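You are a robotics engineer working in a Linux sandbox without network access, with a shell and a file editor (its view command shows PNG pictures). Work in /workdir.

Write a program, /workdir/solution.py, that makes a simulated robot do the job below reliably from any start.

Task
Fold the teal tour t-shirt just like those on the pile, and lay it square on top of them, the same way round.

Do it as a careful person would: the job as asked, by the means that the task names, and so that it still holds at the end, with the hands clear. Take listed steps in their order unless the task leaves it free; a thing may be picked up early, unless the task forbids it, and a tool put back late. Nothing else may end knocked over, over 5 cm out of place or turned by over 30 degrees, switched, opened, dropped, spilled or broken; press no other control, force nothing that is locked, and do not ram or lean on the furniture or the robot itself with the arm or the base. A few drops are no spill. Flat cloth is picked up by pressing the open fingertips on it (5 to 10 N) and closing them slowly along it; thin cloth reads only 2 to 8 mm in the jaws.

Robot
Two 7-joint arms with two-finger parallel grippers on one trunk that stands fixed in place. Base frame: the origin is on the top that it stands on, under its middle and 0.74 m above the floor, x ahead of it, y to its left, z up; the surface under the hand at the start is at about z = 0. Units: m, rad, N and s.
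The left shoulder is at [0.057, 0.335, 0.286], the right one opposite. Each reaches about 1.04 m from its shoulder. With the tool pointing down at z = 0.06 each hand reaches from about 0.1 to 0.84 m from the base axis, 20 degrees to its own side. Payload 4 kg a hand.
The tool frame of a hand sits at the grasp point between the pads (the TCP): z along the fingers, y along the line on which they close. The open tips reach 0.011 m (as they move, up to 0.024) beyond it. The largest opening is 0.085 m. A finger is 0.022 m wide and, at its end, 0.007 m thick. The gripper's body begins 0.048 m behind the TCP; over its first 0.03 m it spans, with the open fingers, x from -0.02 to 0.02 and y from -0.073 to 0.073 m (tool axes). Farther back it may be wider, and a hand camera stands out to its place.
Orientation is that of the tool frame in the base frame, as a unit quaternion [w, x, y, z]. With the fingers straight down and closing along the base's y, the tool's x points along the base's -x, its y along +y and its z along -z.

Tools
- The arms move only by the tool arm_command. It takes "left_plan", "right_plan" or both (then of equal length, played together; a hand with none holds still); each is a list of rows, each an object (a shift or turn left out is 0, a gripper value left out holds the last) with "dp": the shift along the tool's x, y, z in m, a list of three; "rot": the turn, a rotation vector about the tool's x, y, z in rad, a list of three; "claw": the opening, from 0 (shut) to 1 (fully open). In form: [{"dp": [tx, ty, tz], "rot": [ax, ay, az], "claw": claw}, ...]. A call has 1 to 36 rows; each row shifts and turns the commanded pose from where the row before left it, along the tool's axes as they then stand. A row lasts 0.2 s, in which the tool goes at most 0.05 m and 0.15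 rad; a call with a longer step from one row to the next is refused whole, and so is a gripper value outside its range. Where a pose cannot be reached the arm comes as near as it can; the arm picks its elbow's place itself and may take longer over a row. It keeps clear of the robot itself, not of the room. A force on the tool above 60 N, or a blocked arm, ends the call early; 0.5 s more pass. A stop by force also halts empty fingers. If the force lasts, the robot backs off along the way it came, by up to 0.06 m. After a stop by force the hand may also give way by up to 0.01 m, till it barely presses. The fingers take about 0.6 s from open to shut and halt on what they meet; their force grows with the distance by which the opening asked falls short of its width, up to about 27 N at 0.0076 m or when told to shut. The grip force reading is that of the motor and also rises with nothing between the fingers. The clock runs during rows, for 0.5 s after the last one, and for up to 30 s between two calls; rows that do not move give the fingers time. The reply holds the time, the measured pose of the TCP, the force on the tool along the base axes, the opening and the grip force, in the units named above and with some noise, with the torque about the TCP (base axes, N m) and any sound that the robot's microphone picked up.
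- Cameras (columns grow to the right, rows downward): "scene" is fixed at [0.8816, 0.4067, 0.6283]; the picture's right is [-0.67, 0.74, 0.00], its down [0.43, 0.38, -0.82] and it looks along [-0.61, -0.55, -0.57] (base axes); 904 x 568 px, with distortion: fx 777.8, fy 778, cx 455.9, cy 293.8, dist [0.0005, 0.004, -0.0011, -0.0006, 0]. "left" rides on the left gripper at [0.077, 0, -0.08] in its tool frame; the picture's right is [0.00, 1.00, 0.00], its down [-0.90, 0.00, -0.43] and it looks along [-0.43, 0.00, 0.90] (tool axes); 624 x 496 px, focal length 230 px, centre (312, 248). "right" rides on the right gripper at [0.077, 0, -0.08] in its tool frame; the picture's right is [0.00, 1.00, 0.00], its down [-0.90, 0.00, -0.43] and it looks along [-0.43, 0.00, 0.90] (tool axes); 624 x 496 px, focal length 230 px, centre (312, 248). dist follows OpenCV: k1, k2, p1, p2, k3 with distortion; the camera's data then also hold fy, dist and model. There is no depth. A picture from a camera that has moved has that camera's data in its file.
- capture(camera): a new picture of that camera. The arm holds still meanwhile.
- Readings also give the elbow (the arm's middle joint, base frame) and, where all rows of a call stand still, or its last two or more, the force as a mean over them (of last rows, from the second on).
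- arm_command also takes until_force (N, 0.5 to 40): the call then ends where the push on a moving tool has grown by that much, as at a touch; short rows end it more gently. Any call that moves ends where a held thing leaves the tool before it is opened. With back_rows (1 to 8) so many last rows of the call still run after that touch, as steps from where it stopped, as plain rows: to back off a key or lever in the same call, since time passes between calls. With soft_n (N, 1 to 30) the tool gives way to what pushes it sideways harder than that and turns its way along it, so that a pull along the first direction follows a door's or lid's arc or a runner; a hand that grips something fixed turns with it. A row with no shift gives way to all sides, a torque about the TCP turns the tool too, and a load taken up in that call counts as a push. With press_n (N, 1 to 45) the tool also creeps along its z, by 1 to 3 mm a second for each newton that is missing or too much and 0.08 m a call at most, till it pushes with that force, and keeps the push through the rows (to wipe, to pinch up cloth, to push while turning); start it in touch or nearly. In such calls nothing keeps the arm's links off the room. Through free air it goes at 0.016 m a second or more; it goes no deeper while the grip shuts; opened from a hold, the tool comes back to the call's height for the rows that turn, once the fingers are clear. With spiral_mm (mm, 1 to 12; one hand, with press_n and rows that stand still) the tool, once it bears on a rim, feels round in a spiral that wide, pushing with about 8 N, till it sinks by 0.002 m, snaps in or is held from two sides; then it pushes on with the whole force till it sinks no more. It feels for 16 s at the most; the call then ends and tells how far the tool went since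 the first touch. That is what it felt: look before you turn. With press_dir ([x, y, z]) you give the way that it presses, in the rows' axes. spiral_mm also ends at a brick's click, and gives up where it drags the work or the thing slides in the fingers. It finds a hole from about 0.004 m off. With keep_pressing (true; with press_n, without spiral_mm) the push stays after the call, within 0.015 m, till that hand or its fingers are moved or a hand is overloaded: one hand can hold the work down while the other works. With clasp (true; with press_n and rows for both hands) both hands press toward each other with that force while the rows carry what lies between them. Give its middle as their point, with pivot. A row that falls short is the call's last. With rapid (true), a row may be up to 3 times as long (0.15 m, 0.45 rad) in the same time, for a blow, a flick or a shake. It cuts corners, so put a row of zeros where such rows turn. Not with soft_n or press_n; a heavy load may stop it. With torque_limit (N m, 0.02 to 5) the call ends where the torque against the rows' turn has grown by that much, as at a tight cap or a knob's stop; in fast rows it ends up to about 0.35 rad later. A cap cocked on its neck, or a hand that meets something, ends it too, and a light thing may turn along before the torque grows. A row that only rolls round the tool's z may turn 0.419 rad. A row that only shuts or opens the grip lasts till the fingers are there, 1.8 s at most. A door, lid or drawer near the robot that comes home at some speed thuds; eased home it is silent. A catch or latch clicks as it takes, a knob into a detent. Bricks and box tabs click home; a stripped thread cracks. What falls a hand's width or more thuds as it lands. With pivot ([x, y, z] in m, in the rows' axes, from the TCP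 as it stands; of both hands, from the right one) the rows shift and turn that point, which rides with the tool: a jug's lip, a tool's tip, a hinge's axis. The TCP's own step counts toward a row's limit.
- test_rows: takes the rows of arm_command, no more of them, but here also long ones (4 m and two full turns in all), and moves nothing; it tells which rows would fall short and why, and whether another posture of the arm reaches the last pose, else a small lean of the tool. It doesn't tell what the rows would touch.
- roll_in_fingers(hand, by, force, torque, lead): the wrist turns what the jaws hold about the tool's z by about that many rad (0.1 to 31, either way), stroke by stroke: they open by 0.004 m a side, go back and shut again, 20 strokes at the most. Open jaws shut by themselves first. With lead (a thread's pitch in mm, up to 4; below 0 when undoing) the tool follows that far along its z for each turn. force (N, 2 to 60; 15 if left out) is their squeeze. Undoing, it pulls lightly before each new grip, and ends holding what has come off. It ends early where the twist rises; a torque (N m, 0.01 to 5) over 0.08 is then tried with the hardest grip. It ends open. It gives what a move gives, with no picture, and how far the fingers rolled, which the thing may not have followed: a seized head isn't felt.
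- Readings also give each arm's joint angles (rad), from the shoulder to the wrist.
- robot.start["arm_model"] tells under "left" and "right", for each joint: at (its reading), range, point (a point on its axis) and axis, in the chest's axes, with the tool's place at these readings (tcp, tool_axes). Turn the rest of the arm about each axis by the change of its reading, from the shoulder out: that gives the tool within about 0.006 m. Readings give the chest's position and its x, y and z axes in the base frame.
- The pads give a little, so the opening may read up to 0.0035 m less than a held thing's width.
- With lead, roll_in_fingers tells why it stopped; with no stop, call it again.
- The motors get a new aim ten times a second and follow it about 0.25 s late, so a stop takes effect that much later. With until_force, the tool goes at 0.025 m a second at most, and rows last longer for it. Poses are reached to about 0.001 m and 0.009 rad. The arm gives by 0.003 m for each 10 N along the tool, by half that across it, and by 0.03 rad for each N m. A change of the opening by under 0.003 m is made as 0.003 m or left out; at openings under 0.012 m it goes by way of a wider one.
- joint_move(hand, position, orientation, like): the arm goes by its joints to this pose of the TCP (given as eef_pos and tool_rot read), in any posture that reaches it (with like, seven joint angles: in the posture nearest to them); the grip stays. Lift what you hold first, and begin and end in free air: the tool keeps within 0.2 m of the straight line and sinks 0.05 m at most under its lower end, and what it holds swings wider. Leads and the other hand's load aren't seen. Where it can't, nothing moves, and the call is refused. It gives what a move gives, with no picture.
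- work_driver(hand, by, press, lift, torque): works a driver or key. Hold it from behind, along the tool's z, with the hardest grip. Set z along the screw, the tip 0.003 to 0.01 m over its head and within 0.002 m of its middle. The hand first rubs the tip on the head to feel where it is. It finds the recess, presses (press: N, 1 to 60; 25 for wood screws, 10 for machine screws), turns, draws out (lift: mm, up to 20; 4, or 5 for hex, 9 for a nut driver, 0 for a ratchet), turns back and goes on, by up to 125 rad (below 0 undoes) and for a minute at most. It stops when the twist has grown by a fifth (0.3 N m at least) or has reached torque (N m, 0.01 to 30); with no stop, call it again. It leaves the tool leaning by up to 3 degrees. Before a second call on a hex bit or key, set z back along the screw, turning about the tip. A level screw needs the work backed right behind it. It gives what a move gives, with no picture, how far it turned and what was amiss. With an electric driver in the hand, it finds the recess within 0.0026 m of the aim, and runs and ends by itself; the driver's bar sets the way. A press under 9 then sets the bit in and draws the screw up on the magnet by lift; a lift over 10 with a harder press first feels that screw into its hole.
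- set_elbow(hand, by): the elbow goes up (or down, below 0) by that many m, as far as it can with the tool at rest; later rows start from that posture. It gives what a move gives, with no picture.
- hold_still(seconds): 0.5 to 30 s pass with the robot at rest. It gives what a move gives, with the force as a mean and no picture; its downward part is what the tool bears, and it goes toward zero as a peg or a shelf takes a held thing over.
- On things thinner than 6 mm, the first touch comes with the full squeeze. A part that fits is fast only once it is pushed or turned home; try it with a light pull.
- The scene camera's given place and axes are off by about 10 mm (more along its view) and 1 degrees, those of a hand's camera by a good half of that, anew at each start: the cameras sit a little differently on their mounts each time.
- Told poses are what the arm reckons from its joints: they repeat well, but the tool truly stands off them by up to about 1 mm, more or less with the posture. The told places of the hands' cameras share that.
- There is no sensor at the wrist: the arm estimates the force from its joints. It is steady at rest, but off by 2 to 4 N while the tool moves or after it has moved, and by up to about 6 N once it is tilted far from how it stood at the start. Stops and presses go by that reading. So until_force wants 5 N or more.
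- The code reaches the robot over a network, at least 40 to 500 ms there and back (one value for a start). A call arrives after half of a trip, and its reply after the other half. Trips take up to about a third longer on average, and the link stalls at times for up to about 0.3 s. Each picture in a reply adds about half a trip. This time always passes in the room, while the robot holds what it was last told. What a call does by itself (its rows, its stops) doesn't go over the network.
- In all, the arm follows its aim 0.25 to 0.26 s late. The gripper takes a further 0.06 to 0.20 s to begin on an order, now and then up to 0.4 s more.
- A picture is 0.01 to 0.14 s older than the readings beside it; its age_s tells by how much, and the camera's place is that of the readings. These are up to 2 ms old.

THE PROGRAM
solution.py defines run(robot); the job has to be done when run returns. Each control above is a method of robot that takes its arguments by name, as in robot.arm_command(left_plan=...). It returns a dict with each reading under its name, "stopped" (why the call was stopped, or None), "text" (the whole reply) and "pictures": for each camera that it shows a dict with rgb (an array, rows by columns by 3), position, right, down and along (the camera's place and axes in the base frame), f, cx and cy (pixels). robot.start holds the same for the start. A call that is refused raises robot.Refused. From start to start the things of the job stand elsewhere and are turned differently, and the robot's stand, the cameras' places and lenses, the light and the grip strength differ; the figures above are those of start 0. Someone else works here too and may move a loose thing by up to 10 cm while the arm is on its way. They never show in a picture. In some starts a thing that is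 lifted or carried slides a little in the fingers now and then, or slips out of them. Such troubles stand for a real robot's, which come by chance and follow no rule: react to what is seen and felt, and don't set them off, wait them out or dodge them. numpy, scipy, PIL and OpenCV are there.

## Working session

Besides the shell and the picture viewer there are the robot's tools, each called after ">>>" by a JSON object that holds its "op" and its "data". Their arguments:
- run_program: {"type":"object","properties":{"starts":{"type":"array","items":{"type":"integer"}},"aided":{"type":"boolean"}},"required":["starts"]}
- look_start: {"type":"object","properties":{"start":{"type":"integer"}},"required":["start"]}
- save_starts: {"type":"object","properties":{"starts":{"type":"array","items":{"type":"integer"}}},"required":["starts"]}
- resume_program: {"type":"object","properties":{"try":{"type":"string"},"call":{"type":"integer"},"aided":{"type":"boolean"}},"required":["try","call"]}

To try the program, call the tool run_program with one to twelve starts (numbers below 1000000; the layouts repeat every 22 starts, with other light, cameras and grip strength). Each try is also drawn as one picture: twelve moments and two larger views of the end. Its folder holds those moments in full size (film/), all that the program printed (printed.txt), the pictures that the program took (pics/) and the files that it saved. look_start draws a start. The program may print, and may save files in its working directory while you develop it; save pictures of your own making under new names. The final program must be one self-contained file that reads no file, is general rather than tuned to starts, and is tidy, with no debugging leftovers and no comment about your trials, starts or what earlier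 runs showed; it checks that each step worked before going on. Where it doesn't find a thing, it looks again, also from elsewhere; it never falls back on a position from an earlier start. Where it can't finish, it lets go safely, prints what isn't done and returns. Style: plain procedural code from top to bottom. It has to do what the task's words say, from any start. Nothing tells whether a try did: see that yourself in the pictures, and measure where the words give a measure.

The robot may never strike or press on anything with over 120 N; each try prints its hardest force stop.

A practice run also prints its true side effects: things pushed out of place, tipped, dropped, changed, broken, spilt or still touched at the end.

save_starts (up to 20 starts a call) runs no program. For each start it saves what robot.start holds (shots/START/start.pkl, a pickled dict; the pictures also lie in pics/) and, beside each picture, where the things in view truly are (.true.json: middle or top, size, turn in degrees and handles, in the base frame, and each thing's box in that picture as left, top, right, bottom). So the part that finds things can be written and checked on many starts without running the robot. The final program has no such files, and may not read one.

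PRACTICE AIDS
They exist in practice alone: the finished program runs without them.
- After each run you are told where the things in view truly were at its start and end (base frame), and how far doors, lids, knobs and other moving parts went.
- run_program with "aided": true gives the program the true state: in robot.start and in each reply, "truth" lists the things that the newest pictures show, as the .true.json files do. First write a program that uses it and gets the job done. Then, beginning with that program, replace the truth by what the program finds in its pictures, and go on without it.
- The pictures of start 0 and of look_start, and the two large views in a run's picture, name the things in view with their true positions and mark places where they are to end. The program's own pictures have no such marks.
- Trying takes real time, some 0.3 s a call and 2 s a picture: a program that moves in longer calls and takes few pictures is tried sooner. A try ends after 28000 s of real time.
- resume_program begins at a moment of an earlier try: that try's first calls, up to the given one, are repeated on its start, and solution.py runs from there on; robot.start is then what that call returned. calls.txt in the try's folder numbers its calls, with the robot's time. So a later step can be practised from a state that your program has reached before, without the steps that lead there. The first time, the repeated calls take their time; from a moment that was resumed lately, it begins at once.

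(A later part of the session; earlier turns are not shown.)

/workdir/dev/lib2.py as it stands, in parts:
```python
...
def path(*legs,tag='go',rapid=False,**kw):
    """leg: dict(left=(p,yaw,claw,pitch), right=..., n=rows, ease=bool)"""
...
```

>>> {"op": "run_program", "data": {"starts": [21,43,65,87,109,131,153,175,197,219,241,263], "aided": true}}

```text
start 21: the program ran to its end; ended at 106 s after 36 calls; force stops 0; side effects: none; picture: runs/007_start21/film.png
truly, at the start (base frame, m): teal tour t-shirt middle [0.622, -0.396, 0.041], its own corners (two of the hem, then the upper outer ends) [[0.484, -0.358, 0.002], [0.621, -0.377, 0.001], [0.539, -0.476, 0.003], [0.549, -0.32, 0.001]], the middle of its top edge [0.762, -0.399, 0.009], 13% lying open; folded tour t-shirt middle [0.536, -0.707, 0.049], turned 94.0 degrees; folded tour t-shirt middle [0.527, -0.709, 0.029], turned 95.0 degrees; folded tour t-shirt middle [0.521, -0.712, 0.009], turned 93.0 degrees
truly, at the end (base frame, m): teal tour t-shirt middle [0.569, 0.154, 0.009], its own corners (two of the hem, then the upper outer ends) [[0.582, -0.003, 0.018], [0.19, 0.153, 0.034], [0.641, 0.217, 0.005], [0.808, 0.143, -0.109]], the middle of its top edge [0.791, 0.254, 0.001], 37% lying open
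variant 0

start 43: the program ran to its end; ended at 86 s after 36 calls; force stops 0; side effects: none; picture: runs/007_start43/film.png
truly, at the start (base frame, m): teal tour t-shirt middle [0.622, -0.396, 0.041], its own corners (two of the hem, then the upper outer ends) [[0.484, -0.358, 0.002], [0.621, -0.377, 0.001], [0.539, -0.476, 0.003], [0.549, -0.32, 0.001]], the middle of its top edge [0.762, -0.399, 0.009], 13% lying open; folded tour t-shirt middle [0.536, -0.707, 0.049], turned 94.0 degrees; folded tour t-shirt middle [0.527, -0.709, 0.029], turned 95.0 degrees; folded tour t-shirt middle [0.521, -0.712, 0.009], turned 93.0 degrees
truly, at the end (base frame, m): teal tour t-shirt middle [0.508, -0.082, 0.009], its own corners (two of the hem, then the upper outer ends) [[0.232, -0.273, 0.002], [0.219, 0.049, 0.038], [0.676, 0.1, 0.013], [0.727, -0.235, 0.005]], the middle of its top edge [0.756, -0.02, 0.008], 63% lying open
variant 1

start 65: the program ran to its end; ended at 120 s after 43 calls; force stops 0; side effects: none; picture: runs/007_start65/film.png
truly, at the start (base frame, m): teal tour t-shirt middle [0.622, -0.396, 0.041], its own corners (two of the hem, then the upper outer ends) [[0.484, -0.358, 0.002], [0.621, -0.377, 0.001], [0.539, -0.476, 0.003], [0.549, -0.32, 0.001]], the middle of its top edge [0.762, -0.399, 0.009], 13% lying open; folded tour t-shirt middle [0.536, -0.707, 0.049], turned 94.0 degrees; folded tour t-shirt middle [0.527, -0.709, 0.029], turned 95.0 degrees; folded tour t-shirt middle [0.521, -0.712, 0.009], turned 93.0 degrees
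truly, at the end (base frame, m): teal tour t-shirt middle [0.454, -0.387, 0.023], its own corners (two of the hem, then the upper outer ends) [[0.402, -0.398, 0.049], [0.622, -0.491, 0.03], [0.348, -0.45, 0.002], [0.479, -0.284, 0.024]], the middle of its top edge [0.574, -0.361, 0.002], 23% lying open
variant 2

start 87: the program ran to its end; ended at 102 s after 40 calls; force stops 0; side effects: none; picture: runs/007_start87/film.png
truly, at the start (base frame, m): teal tour t-shirt middle [0.622, -0.396, 0.041], its own corners (two of the hem, then the upper outer ends) [[0.484, -0.358, 0.002], [0.621, -0.378, 0.001], [0.539, -0.476, 0.003], [0.549, -0.32, 0.001]], the middle of its top edge [0.762, -0.399, 0.009], 13% lying open; folded tour t-shirt middle [0.536, -0.708, 0.049], turned 94.0 degrees; folded tour t-shirt middle [0.527, -0.709, 0.029], turned 95.0 degrees; folded tour t-shirt middle [0.521, -0.712, 0.009], turned 93.0 degrees
truly, at the end (base frame, m): teal tour t-shirt middle [0.41, -0.098, 0.008], its own corners (two of the hem, then the upper outer ends) [[0.57, -0.451, 0.014], [0.223, -0.292, 0.028], [0.231, 0.161, 0.01], [0.504, -0.027, 0.01]], the middle of its top edge [0.523, 0.147, 0.002], 72% lying open
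variant 3

start 109: the program ran to its end; ended at 96 s after 40 calls; force stops 0; side effects: none; picture: runs/007_start109/film.png
truly, at the start (base frame, m): teal tour t-shirt middle [0.622, -0.396, 0.041], its own corners (two of the hem, then the upper outer ends) [[0.484, -0.358, 0.002], [0.621, -0.378, 0.001], [0.539, -0.476, 0.003], [0.549, -0.32, 0.001]], the middle of its top edge [0.762, -0.399, 0.009], 13% lying open; folded tour t-shirt middle [0.536, -0.708, 0.049], turned 94.0 degrees; folded tour t-shirt middle [0.527, -0.709, 0.029], turned 95.0 degrees; folded tour t-shirt middle [0.521, -0.712, 0.009], turned 93.0 degrees
truly, at the end (base frame, m): teal tour t-shirt middle [0.434, -0.023, 0.006], its own corners (two of the hem, then the upper outer ends) [[0.657, -0.368, 0.002], [0.191, -0.357, 0.013], [0.222, 0.206, 0.019], [0.565, 0.008, 0.006]], the middle of its top edge [0.489, 0.268, 0.002], 84% lying open
variant 4

start 131: the program ran to its end; ended at 98 s after 40 calls; force stops 0; side effects: none; picture: runs/007_start131/film.png
truly, at the start (base frame, m): teal tour t-shirt middle [0.622, -0.396, 0.041], its own corners (two of the hem, then the upper outer ends) [[0.484, -0.358, 0.002], [0.621, -0.377, 0.001], [0.539, -0.476, 0.003], [0.549, -0.32, 0.001]], the middle of its top edge [0.762, -0.399, 0.009], 13% lying open; folded tour t-shirt middle [0.536, -0.707, 0.049], turned 94.0 degrees; folded tour t-shirt middle [0.527, -0.709, 0.029], turned 95.0 degrees; folded tour t-shirt middle [0.521, -0.712, 0.009], turned 93.0 degrees
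truly, at the end (base frame, m): teal tour t-shirt middle [0.398, -0.076, 0.005], its own corners (two of the hem, then the upper outer ends) [[0.119, -0.337, 0.012], [0.365, -0.396, 0.004], [0.776, -0.107, 0.002], [0.223, 0.223, 0.033]], the middle of its top edge [0.524, 0.181, 0.002], 80% lying open
variant 5

start 153: the program ran to its end; ended at 102 s after 40 calls; force stops 0; side effects: none; picture: runs/007_start153/film.png
truly, at the start (base frame, m): teal tour t-shirt middle [0.622, -0.396, 0.041], its own corners (two of the hem, then the upper outer ends) [[0.484, -0.358, 0.002], [0.621, -0.378, 0.001], [0.539, -0.476, 0.003], [0.549, -0.32, 0.001]], the middle of its top edge [0.762, -0.399, 0.009], 13% lying open; folded tour t-shirt middle [0.536, -0.708, 0.049], turned 94.0 degrees; folded tour t-shirt middle [0.527, -0.709, 0.029], turned 95.0 degrees; folded tour t-shirt middle [0.521, -0.712, 0.009], turned 93.0 degrees
truly, at the end (base frame, m): teal tour t-shirt middle [0.417, -0.115, 0.005], its own corners (two of the hem, then the upper outer ends) [[0.602, 0.235, 0.002], [0.22, 0.188, 0.011], [0.224, -0.335, 0.015], [0.521, -0.189, 0.001]], the middle of its top edge [0.484, -0.394, 0.002], 78% lying open
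variant 6

start 175: the program ran to its end; ended at 96 s after 40 calls; force stops 0; side effects: none; picture: runs/007_start175/film.png
truly, at the start (base frame, m): teal tour t-shirt middle [0.622, -0.396, 0.041], its own corners (two of the hem, then the upper outer ends) [[0.484, -0.358, 0.002], [0.621, -0.378, 0.001], [0.539, -0.476, 0.003], [0.549, -0.32, 0.001]], the middle of its top edge [0.762, -0.399, 0.009], 13% lying open; folded tour t-shirt middle [0.536, -0.708, 0.049], turned 94.0 degrees; folded tour t-shirt middle [0.527, -0.709, 0.029], turned 95.0 degrees; folded tour t-shirt middle [0.521, -0.712, 0.009], turned 93.0 degrees
truly, at the end (base frame, m): teal tour t-shirt middle [0.417, -0.141, 0.008], its own corners (two of the hem, then the upper outer ends) [[0.61, 0.177, 0.022], [0.234, 0.165, 0.014], [0.241, -0.378, 0.001], [0.448, -0.157, 0.009]], the middle of its top edge [0.496, -0.4, 0.002], 73% lying open
variant 7

start 197: the program ran to its end; ended at 122 s after 46 calls; force stops 1, the hardest at 60 N; side effects: none; picture: runs/007_start197/film.png
truly, at the start (base frame, m): teal tour t-shirt middle [0.622, -0.396, 0.041], its own corners (two of the hem, then the upper outer ends) [[0.484, -0.358, 0.002], [0.621, -0.378, 0.001], [0.539, -0.476, 0.003], [0.549, -0.32, 0.001]], the middle of its top edge [0.762, -0.399, 0.009], 13% lying open; folded tour t-shirt middle [0.536, -0.708, 0.049], turned 94.0 degrees; folded tour t-shirt middle [0.527, -0.709, 0.029], turned 95.0 degrees; folded tour t-shirt middle [0.521, -0.712, 0.009], turned 93.0 degrees
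truly, at the end (base frame, m): teal tour t-shirt middle [0.469, -0.135, 0.013], its own corners (two of the hem, then the upper outer ends) [[0.254, 0.099, 0.016], [0.228, -0.253, 0.025], [0.663, -0.289, 0.047], [0.652, 0.061, 0.01]], the middle of its top edge [0.577, -0.194, 0.004], 53% lying open
variant 8

start 219: the program ran to its end; ended at 103 s after 40 calls; force stops 0; side effects: none; picture: runs/007_start219/film.png
truly, at the start (base frame, m): teal tour t-shirt middle [0.622, -0.396, 0.041], its own corners (two of the hem, then the upper outer ends) [[0.484, -0.358, 0.002], [0.621, -0.378, 0.001], [0.539, -0.476, 0.003], [0.549, -0.32, 0.001]], the middle of its top edge [0.762, -0.399, 0.009], 13% lying open; folded tour t-shirt middle [0.536, -0.708, 0.049], turned 94.0 degrees; folded tour t-shirt middle [0.527, -0.709, 0.029], turned 95.0 degrees; folded tour t-shirt middle [0.521, -0.712, 0.009], turned 93.0 degrees
truly, at the end (base frame, m): teal tour t-shirt middle [0.504, -0.113, 0.004], its own corners (two of the hem, then the upper outer ends) [[0.119, -0.295, 0.007], [0.199, 0.164, 0.008], [0.729, 0.187, 0.002], [0.672, -0.278, 0.019]], the middle of its top edge [0.805, -0.161, -0.008], 89% lying open
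variant 9

start 241: the program ran to its end; ended at 89 s after 39 calls; force stops 0; side effects: none; picture: runs/007_start241/film.png
truly, at the start (base frame, m): teal tour t-shirt middle [0.622, -0.396, 0.041], its own corners (two of the hem, then the upper outer ends) [[0.484, -0.358, 0.002], [0.621, -0.378, 0.001], [0.539, -0.476, 0.003], [0.549, -0.32, 0.001]], the middle of its top edge [0.762, -0.399, 0.009], 13% lying open; folded tour t-shirt middle [0.536, -0.708, 0.049], turned 94.0 degrees; folded tour t-shirt middle [0.527, -0.709, 0.029], turned 95.0 degrees; folded tour t-shirt middle [0.521, -0.712, 0.009], turned 93.0 degrees
truly, at the end (base frame, m): teal tour t-shirt middle [0.481, -0.112, 0.006], its own corners (two of the hem, then the upper outer ends) [[0.199, -0.221, 0.026], [0.183, 0.136, 0.031], [0.692, 0.145, 0.023], [0.663, -0.323, 0.018]], the middle of its top edge [0.773, -0.134, 0.002], 79% lying open
variant 10

start 263: the program ran to its end; ended at 95 s after 39 calls; force stops 0; side effects: none; picture: runs/007_start263/film.png
truly, at the start (base frame, m): teal tour t-shirt middle [0.622, -0.396, 0.041], its own corners (two of the hem, then the upper outer ends) [[0.484, -0.358, 0.002], [0.621, -0.378, 0.001], [0.539, -0.476, 0.003], [0.549, -0.32, 0.001]], the middle of its top edge [0.762, -0.399, 0.009], 13% lying open; folded tour t-shirt middle [0.536, -0.708, 0.049], turned 94.0 degrees; folded tour t-shirt middle [0.527, -0.709, 0.029], turned 95.0 degrees; folded tour t-shirt middle [0.521, -0.712, 0.009], turned 93.0 degrees
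truly, at the end (base frame, m): teal tour t-shirt middle [0.443, 0.108, 0.015], its own corners (two of the hem, then the upper outer ends) [[0.344, -0.022, 0.002], [0.187, 0.13, 0.029], [0.731, 0.118, 0.034], [0.521, 0.067, 0.01]], the middle of its top edge [0.659, 0.036, 0.008], 30% lying open
variant 11
```

```bash
cd /workdir; cat > dev/tops.py <<'E'
import sys,glob,cv2,numpy as np,os,re
ds=sorted(glob.glob(sys.argv[1]),key=lambda d:int(d.split('start')[-1])); k=float(sys.argv[2]); per=int(sys.argv[3]); skip=int(sys.argv[4]) if len(sys.argv)>4 else 1
rows=[]
for d in ds:
    t=[]
    for f in sorted(glob.glob(d+'/top*.png'))[skip:]:
        im=cv2.resize(cv2.imread(f),None,fx=k,fy=k,interpolation=cv2.INTER_AREA); cv2.putText(im,d.split('start')[-1]+' '+os.path.basename(f)[3:-4],(3,14),0,0.5,(0,255,255),1); t.append(im)
    if t: rows.append(t)
n=max(map(len,rows))
for g in range(0,len(rows),per):
    cv2.imwrite('pics/t%d.png'%(g//per),np.vstack([np.hstack(t+[t[0]*0]*(n-len(t))) for t in rows[g:g+per]]))
E
ls runs; python dev/tops.py 'runs/007_*' 0.8 6; for d in runs/007_*; do echo $d $(grep wall $d/log.txt | tail -1 | cut -d' ' -f2-5) $(grep WIDTH $d/log.txt); done
```

```text
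002_start1
004_start3
005_start0
005_start11
005_start14
005_start15
005_start19
005_start2
005_start20
005_start21
005_start3
005_start4
005_start5
005_start6
007_start109
007_start131
007_start153
007_start175
007_start197
007_start21
007_start219
007_start241
007_start263
007_start43
007_start65
007_start87
runs/007_start109 wall 1432 t 95.6 WIDTH 0.710 WIDTH 0.556
runs/007_start131 wall 1552 t 97.3 WIDTH 0.669 WIDTH 0.569
runs/007_start153 wall 1719 t 101.2 WIDTH 0.720 WIDTH 0.519
runs/007_start175 wall 1538 t 96.2 WIDTH 0.758 WIDTH 0.533
runs/007_start197 wall 1715 t 120.3 WIDTH 0.295 WIDTH 0.380
runs/007_start21 wall 1645 t 105.6 WIDTH 0.335 WIDTH 0.454
runs/007_start219 wall 1602 t 102.2 WIDTH 0.437 WIDTH 0.466
runs/007_start241 wall 1577 t 89.2 WIDTH 0.349 WIDTH 0.393
runs/007_start263 wall 1683 t 94.0 WIDTH 0.170 WIDTH 0.338
runs/007_start43 wall 1501 t 84.6 WIDTH 0.327 WIDTH 0.340
runs/007_start65 wall 1666 t 118.7 WIDTH 0.715 WIDTH 0.648
runs/007_start87 wall 1543 t 101.2 WIDTH 0.736 WIDTH 0.502
```

View /workdir/pics/t0.png

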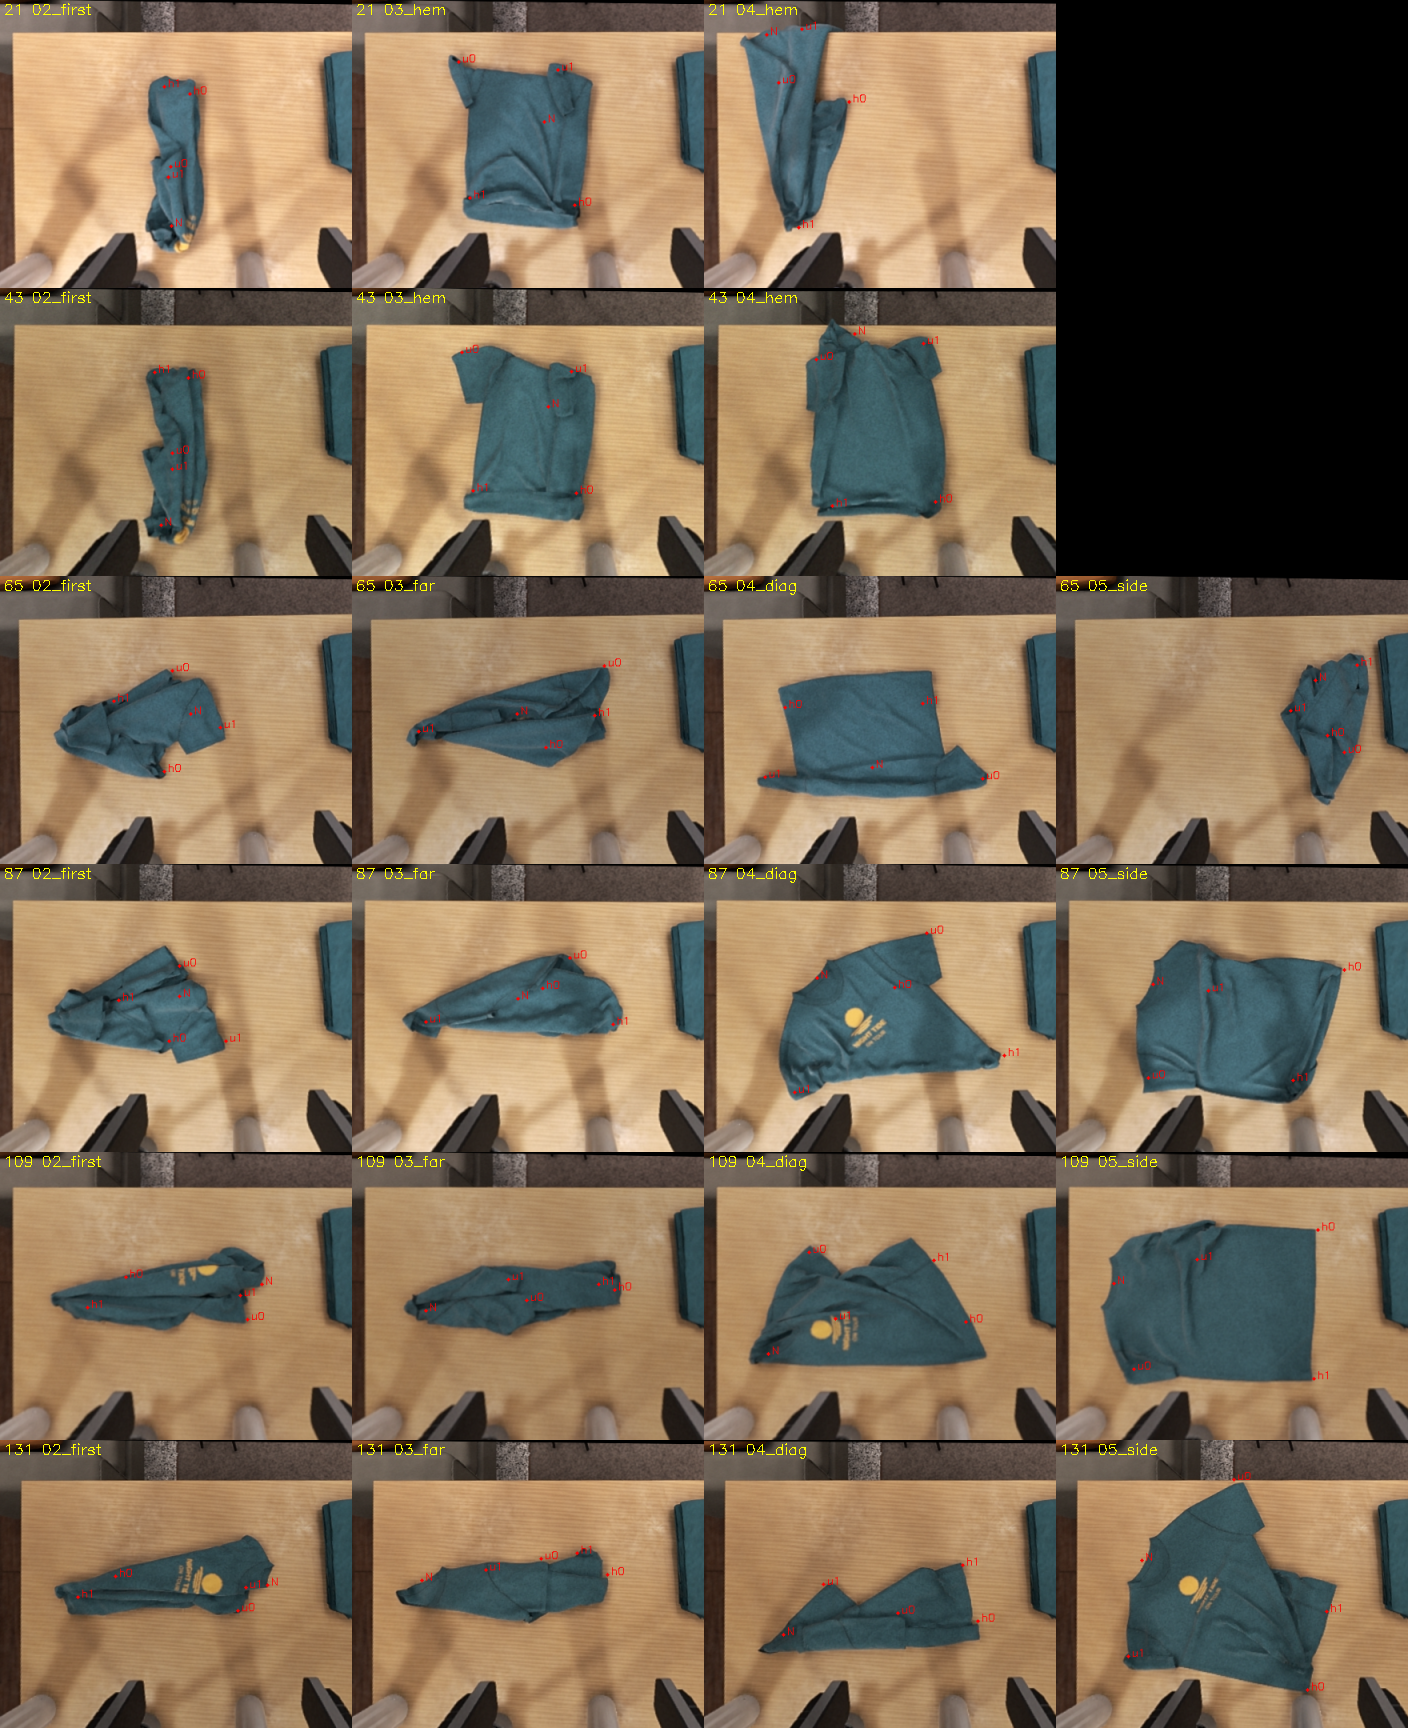

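View /workdir/pics/t1.png

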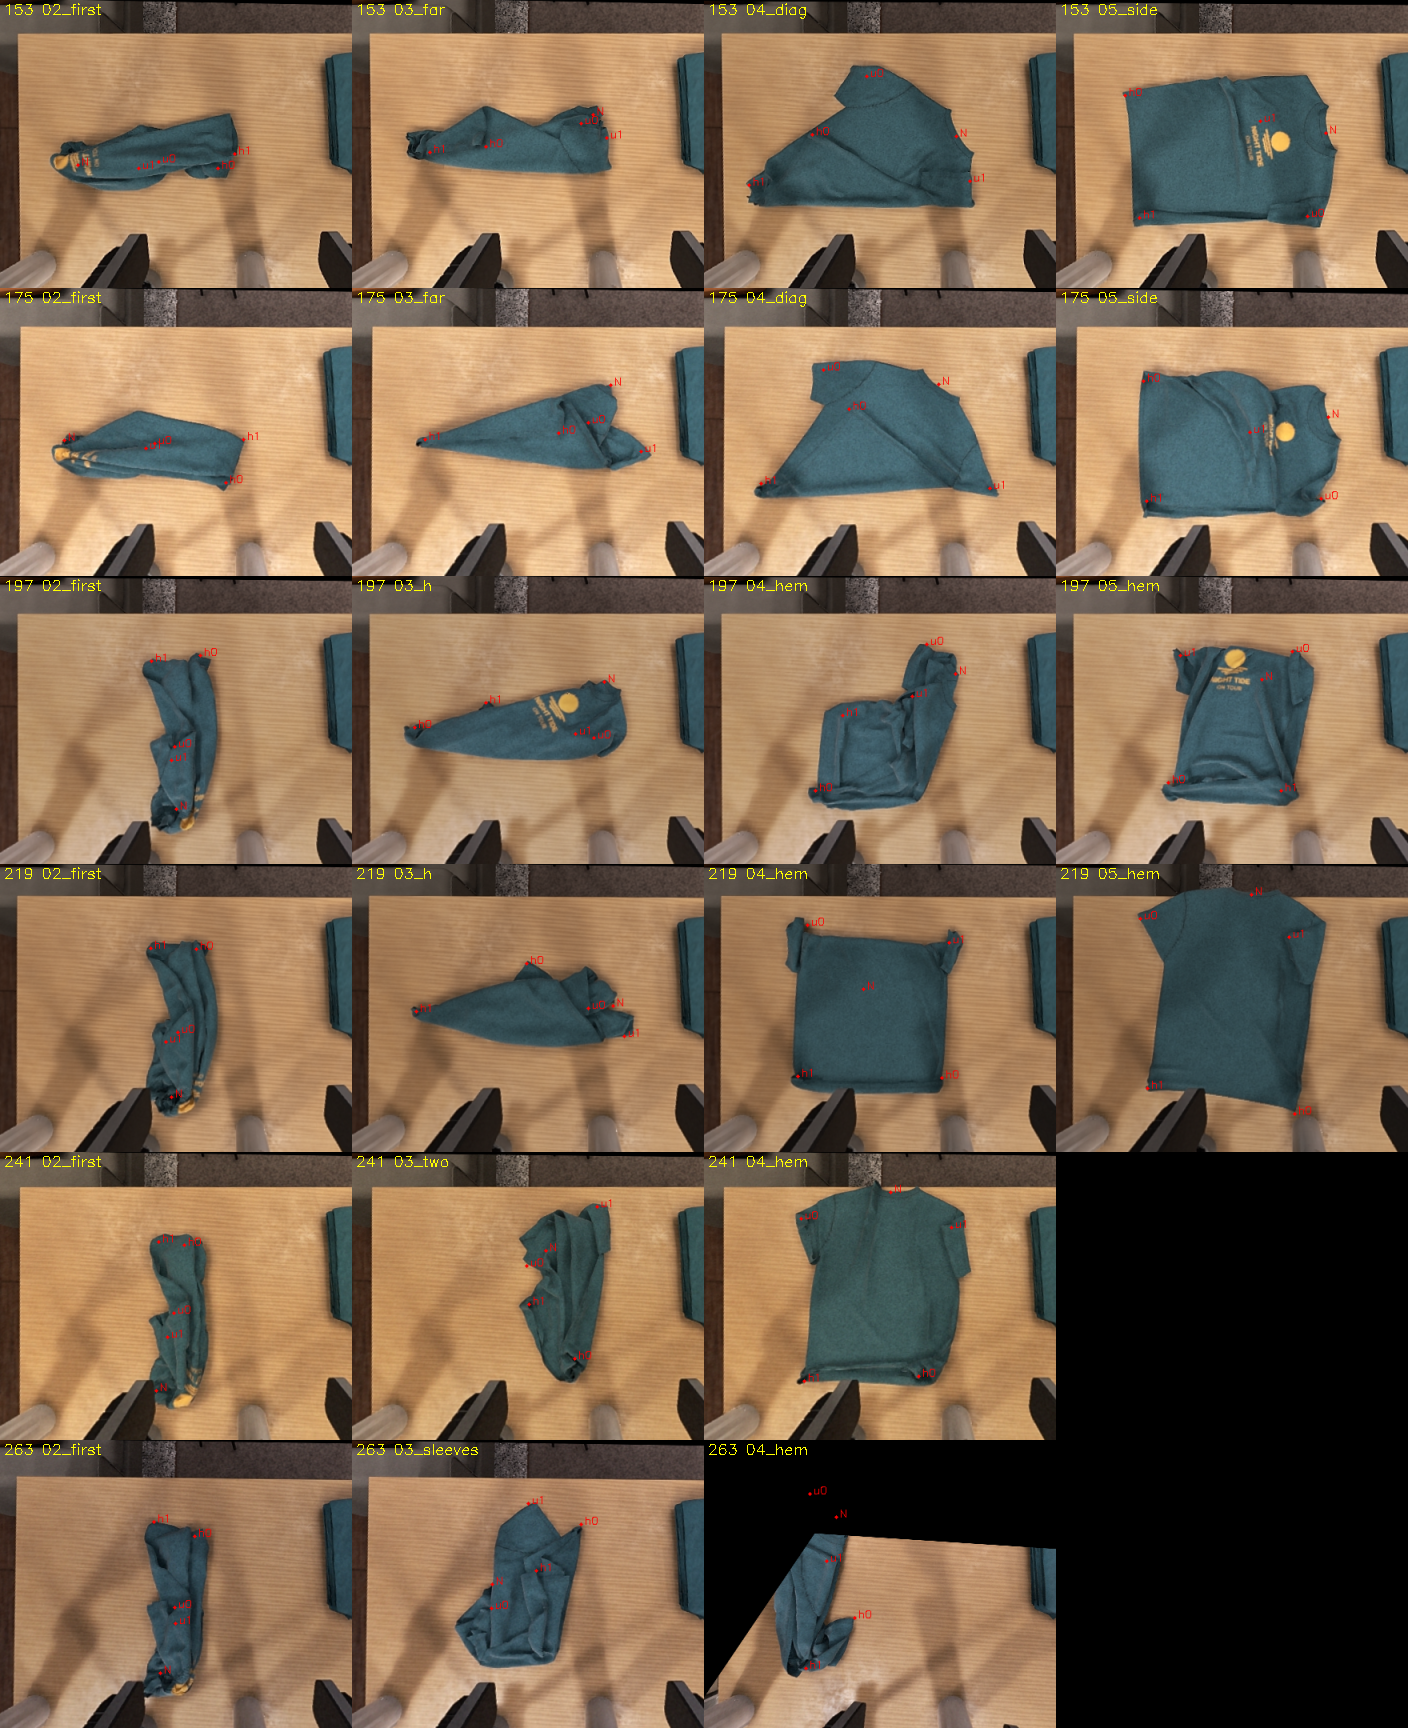

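```bash
cd /workdir; ls; ls dev runs | head -120; cat dev/lib2.py
```

```text
dev
pics
runs
shots
solution.py
start0
dev:
e1.py
e2.py
e3.py
kin.py
lib0.py
lib1.py
lib2.py
mockrun.py
ortho.py
sheet.py
tops.py
v1.py

runs:
002_start1
004_start3
005_start0
005_start11
005_start14
005_start15
005_start19
005_start2
005_start20
005_start21
005_start3
005_start4
005_start5
005_start6
007_start109
007_start131
007_start153
007_start175
007_start197
007_start21
007_start219
007_start241
007_start263
007_start43
007_start65
007_start87
import time, pickle
import numpy as np, cv2
from scipy.spatial.transform import Rotation as Rot
HANDS=("left","right")
SH={'left':np.array([0.06,0.33,0.286]),'right':np.array([0.06,-0.33,0.286])}
SIDE={'left':1,'right':-1}
OTHER={'left':'right','right':'left'}
S={}
def log(*a):
    with open('log.txt','a') as f: print(*a,file=f)
def rv(v): return Rot.from_rotvec(v).as_matrix()
def unit(v): v=np.array(v,float); return v/max(np.linalg.norm(v),1e-9)
def azim(h,p): return np.arctan2(p[1]-SH[h][1],p[0]-SH[h][0])
def aim(h,p,yaw,pitch=None):
    a=azim(h,p); r=np.hypot(p[0]-SH[h][0],p[1]-SH[h][1])
    if pitch is None:
        t=np.linspace(-0.6,1.7,116); wr=r-0.31*np.sin(t); wz=p[2]+0.31*np.cos(t)-0.286; d=np.hypot(wr,wz)
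        e=np.arccos(np.clip((0.3143**2+d*d-0.4208**2)/(2*0.3143*d),-1,1))
        q6=np.arctan2(wz,wr)-e+np.pi/2-t
        c=0.02*abs(t)+np.maximum(d-0.69,0)+np.maximum(0.29-d,0)+np.maximum(0.14-wr,0)*0.5+0.2*np.maximum(q6-1.9,0)
        pitch=t[c.argmin()]
    return rv(pitch*np.array([np.sin(a),-np.cos(a),0]))@rv([0,0,yaw])@np.diag([1.0,-1.0,-1.0])
def pose(h):
    r=S['r']; q=r[h+'_tool_rot']
    return np.array(r[h+'_eef_pos'],float), Rot.from_quat([q[1],q[2],q[3],q[0]]).as_matrix()
def begin(robot):
    S.update(robot=robot,r=robot.start,n=0,t0=time.time(),T=None,yaw={'left':0,'right':0}); note(robot.start,'start')
def note(r,tag=''):
    if 'left_eef_pos' in r: S['r']=r
    t=[x for x in r.get('truth',[]) if 'teal' in x['name']]
    if t: S['T']=t[0]
    for x in r.get('truth',[]):
        if 'folded' in x['name'] and x['centre'][2]>0.04: S['pile']=x
    if 'left_eef_pos' in r:
        S['n']+=1
        log(tag,'wall %.0f'%(time.time()-S['t0']),'t',r.get('time'),r.get('stopped') or '',*['| %s %s F%s g%.4f'%(h[0],np.round(r[h+'_eef_pos'],3).tolist(),np.round(r[h+'_contact_force']).astype(int).tolist(),r[h+'_finger_gap']) for h in HANDS])
        log('     Q',*[np.round(r[h+'_joint angles'],2).tolist() for h in HANDS])
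        if t: log('     T',t[0]['own_corners'],t[0]['neck'],t[0]['lies_open'],t[0]['top_z'])
    return r
def path(*legs,tag='go',rapid=False,**kw):
    """leg: dict(left=(p,yaw,claw,pitch), right=..., n=rows, ease=bool)"""
    hs=[h for h in HANDS if any(h in l for l in legs)]
    cur={h:pose(h) for h in hs}; plans={h:[] for h in hs}; f=3 if rapid else 1
    for l in legs:
        g={}
        for h in hs:
            v=tuple(l.get(h,()))+(None,)*4
            p=cur[h][0] if v[0] is None else np.array(v[0],float)
            if v[1] is not None and np.ndim(v[1])==0: S['yaw'][h]=v[1]
            R=v[1] if np.ndim(v[1])==2 else cur[h][1] if v[0] is None and v[1] is None else aim(h,p,S['yaw'][h],v[3])
            g[h]=(p,R,v[2])
        w={h:Rot.from_matrix(cur[h][1].T@g[h][1]).as_rotvec() for h in hs}
        e=1.3 if l.get('ease') else 1
        k=max([l.get('n',1)]+[int(np.ceil(e*max(np.linalg.norm(g[h][0]-cur[h][0])/l.get('v',0.049*f),np.linalg.norm(w[h])/(0.147*f)))) for h in hs])
        for h in hs:
            p,R=cur[h]
            for i in range(1,k+1):
                u=i/k
                if l.get('ease'): u=0.5*u+0.25*(1-np.cos(np.pi*u))
                q,Q=cur[h][0]+(g[h][0]-cur[h][0])*u,cur[h][1]@rv(w[h]*u)
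                row={'dp':[float(v) for v in R.T@(q-p)],'rot':[float(v) for v in Rot.from_matrix(R.T@Q).as_rotvec()]}
                if g[h][2] is not None: row['claw']=float(g[h][2])
                plans[h].append(row); p,R=q,Q
            cur[h]=(p,R)
    for i in range(0,len(plans[hs[0]]),36):
        r=note(S['robot'].arm_command(**{h+'_plan':plans[h][i:i+36] for h in hs},**({'rapid':True} if rapid else {}),**kw),tag+'/%d'%len(plans[hs[0]][i:i+36]))
    err=max(np.linalg.norm(pose(h)[0]-cur[h][0]) for h in hs)
    if err>0.006 and 'until_force' not in kw and 'press_n' not in kw: log('     ERR %.3f'%err,r['text'][:200] if r['stopped'] else '')
    return r
def snap(c):
    r=S['robot'].capture(camera=c); note(r); return r['pictures'][c]
def project(p,P):
    d=P-np.asarray(p['position']); z=np.maximum(d@np.asarray(p['along']),1e-3)
    return np.stack([p['cx']+p['f']*(d@np.asarray(p['right']))/z,p['cy']+p['f']*(d@np.asarray(p['down']))/z],-1)
RES=0.0025
GX,GY=np.meshgrid(np.arange(1.05,-0.05,-RES),np.arange(0.6,-1.0,-RES),indexing='ij')
def ortho(p,z=0.005):
    uv=np.clip(project(p,np.stack([GX,GY,GX*0+z],-1)),-9,2000).astype(np.float32)
    return cv2.remap(p['rgb'],uv[...,0],uv[...,1],cv2.INTER_LINEAR)
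def teal(im):
    f=cv2.GaussianBlur(im,(0,0),1).astype(float); return (f[...,1]+f[...,2])/2>f[...,0]*1.15+4
def look(name):
    path({h:([0.42,-0.08+SIDE[h]*0.2,0.55],0,1,0.2) for h in HANDS},rapid=True,tag='look')
    ims=[ortho(snap(h)) for h in HANDS]
    m=teal(ims[0])|teal(ims[1]); m&=(GY>-0.545)&(GX<0.8)&(GY<0.4)&(GX>0.1)
    m=cv2.morphologyEx(m.astype(np.uint8),cv2.MORPH_OPEN,np.ones((3,3)))
    n,lab,st,_=cv2.connectedComponentsWithStats(m); m=lab==1+st[1:,4].argmax()
    S['pts']=np.stack([GX[m],GY[m]],-1)
    v=ims[1].copy()
    for nme,P in zip(['h0','h1','u0','u1','N'],S['T']['own_corners']+[S['T']['neck']]):
        q=(int((0.6-P[1])/RES),int((1.05-P[0])/RES)); cv2.circle(v,q,2,(255,0,0),-1); cv2.putText(v,nme,(q[0]+4,q[1]),0,0.45,(255,0,0),1)
    S['k']=S.get('k',0)+1
    cv2.imwrite('top%02d_%s.png'%(S['k'],name),v[60:420,60:500,::-1])
def turn_in():
    path({h:(pose(h)[0]+[0,0,0.05],-SIDE[h]*np.sign(S['r'][h+'_joint angles'][6])*np.pi/2,None,0) for h in HANDS},{h:([0.42,-0.08+SIDE[h]*0.2,0.55],0,1,0.2) for h in HANDS},rapid=True,tag='turn')
def ext(g): return 0.024-(0.057-np.sqrt(0.057**2-(g/2-0.0063)**2))
def corner(i): return np.array(S['T']['own_corners'][i] if i<4 else S['T']['neck'])
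def near_yaw(h,p,a):
    a0=azim(h,p); return a0+(a-a0+np.pi/2)%np.pi-np.pi/2
def pinch(spots,w=0.045,z0=0.0,mode=None,park={}):
    """spots: hand -> (xy, direction of tool x mod pi)"""
    mode=S['mode'] if mode is None else mode; R={}; P={}
    for h,(p,a) in spots.items():
        p=np.array([p[0],p[1],0.02]); a=near_yaw(h,p,a); Q=aim(h,p,a)
        if Q[2,2]>-0.997: a0=azim(h,p); a=a0+np.clip(a-a0,-0.2,0.2); Q=aim(h,p,a)
        S['yaw'][h]=a; R[h]=Q; P[h]=np.array([p[0],p[1],z0+abs(Q[2,1])*w/2+abs(Q[2,0])*0.008])
    at=lambda h,g,dz: P[h]-R[h][:,2]*ext(g)+[0,0,dz]
    path({**{h:(at(h,w,0.13),R[h],w/0.085) for h in spots},**park},{h:(at(h,w,0.03),R[h]) for h in spots},{**{h:(at(h,w,0.012),R[h]) for h in spots},'n':1},rapid=True,tag='over')
    if mode==0:
        path({h:(at(h,w,0.003),R[h]) for h in spots},{'n':2},*[{h:(at(h,w,0.003-0.0002*i),R[h],w*(1-i/4)/0.085) for h in spots} for i in (1,2,3,4)],{h:(at(h,w,0.002),R[h]) for h in spots},press_n=7,tag='pinch0')
    else:
        path({**{h:(at(h,w,0.0),R[h]) for h in spots},'n':2},*[{h:(at(h,w*(1-i/4),0.0003*i),R[h],w*(1-i/4)/0.085) for h in spots} for i in (1,2,3,4)],tag='pinch1')
def tip_spot(t,c=None,inset=0.022):
    t=np.array(t[:2]); pts=S['pts']; nb=pts[np.linalg.norm(pts-t,axis=1)<0.06]
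    d=unit((nb.mean(0) if c is None and len(nb)>5 else np.array(S['T']['centre'][:2]))-t)
    return t+inset*d,np.arctan2(d[1],d[0])
def extreme(d): return S['pts'][(S['pts']@unit(d)).argmax()]
def let_go(hs):
    path({h:(pose(h)[0]+[0,0,0.001],pose(h)[1],0.55) for h in hs},{**{h:(pose(h)[0]+[0,0,0.003],pose(h)[1]) for h in hs},'n':2},{**{h:(pose(h)[0]+[0,0,0.1],pose(h)[1]) for h in hs},'n':2},rapid=True,tag='open')
def lay1(h,a,b,H=0.8,L=0.68):
    p=pose(h)[0]; a=np.array(a); b=np.array(b); d=unit(b-a)
    path({h:([p[0],p[1],0.35],),'v':0.1},{h:([*(a-0.03*d),H],),'v':0.08,'ease':True},{'n':3},{h:([*(a+0.03*d),L-0.04],),'v':0.06},{h:([*(a+b)/2,0.3],),'v':0.08},{h:([*b,0.045],),'v':0.08},rapid=True,tag='lay1')
    let_go([h])
def lay2(w0,H=0.75,L=0.6,y=-0.07,x0=0.8,x1=0.22):
    p={h:pose(h)[0] for h in HANDS}; d=unit((p['left']-p['right'])[:2]); turn=np.pi/2-np.arctan2(d[1],d[0])
    c=(p['left']+p['right'])/2; w=np.linalg.norm(p['left']-p['right']); w1=(w+w0)/2 if w<w0 else w0
    path({**{h:([c[0]+SIDE[h]*d[0]*w1/2,c[1]+SIDE[h]*d[1]*w1/2,0.3],S['yaw'][h]+turn/2) for h in HANDS},'v':0.1},{**{h:([0.6,y+SIDE[h]*w0/2,H],S['yaw'][h]+turn) for h in HANDS},'v':0.1},rapid=True,tag='lift2')
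    path({**{h:([0.6,y+SIDE[h]*(w0/2+0.1),H],pose(h)[1]) for h in HANDS},'v':0.02},until_force=6,tag='stretch')
    w=np.linalg.norm(pose('left')[0]-pose('right')[0])-0.012; log('     WIDTH %.3f'%w); snap('left'); snap('scene')
    at=lambda x,z,n: {**{h:([x,y+SIDE[h]*w/2,z],) for h in HANDS},'n':n}
    path(at(x0,L+0.02,3),at(x0,L-0.1,1),at((x0+x1)/2,0.22,5),at(x1,0.035,5),rapid=True,tag='lay2')
    let_go(HANDS)
def pair(a,b,w=0.045):
    """a,b: functions giving spots"""
    if a()[0][1]<b()[0][1]: a,b=b,a
    if np.linalg.norm(a()[0]-b()[0])>0.26: pinch({'left':a(),'right':b()},w); return
    pinch({'left':a()},w,park={'right':([0.42,-0.42,0.4],)}); p=pose('left')[0]; q=b()[0]
    path({'left':([p[0]-0.03,q[1]+0.26,0.08],)},tag='aside'); 
    pinch({'right':b()},w)
```

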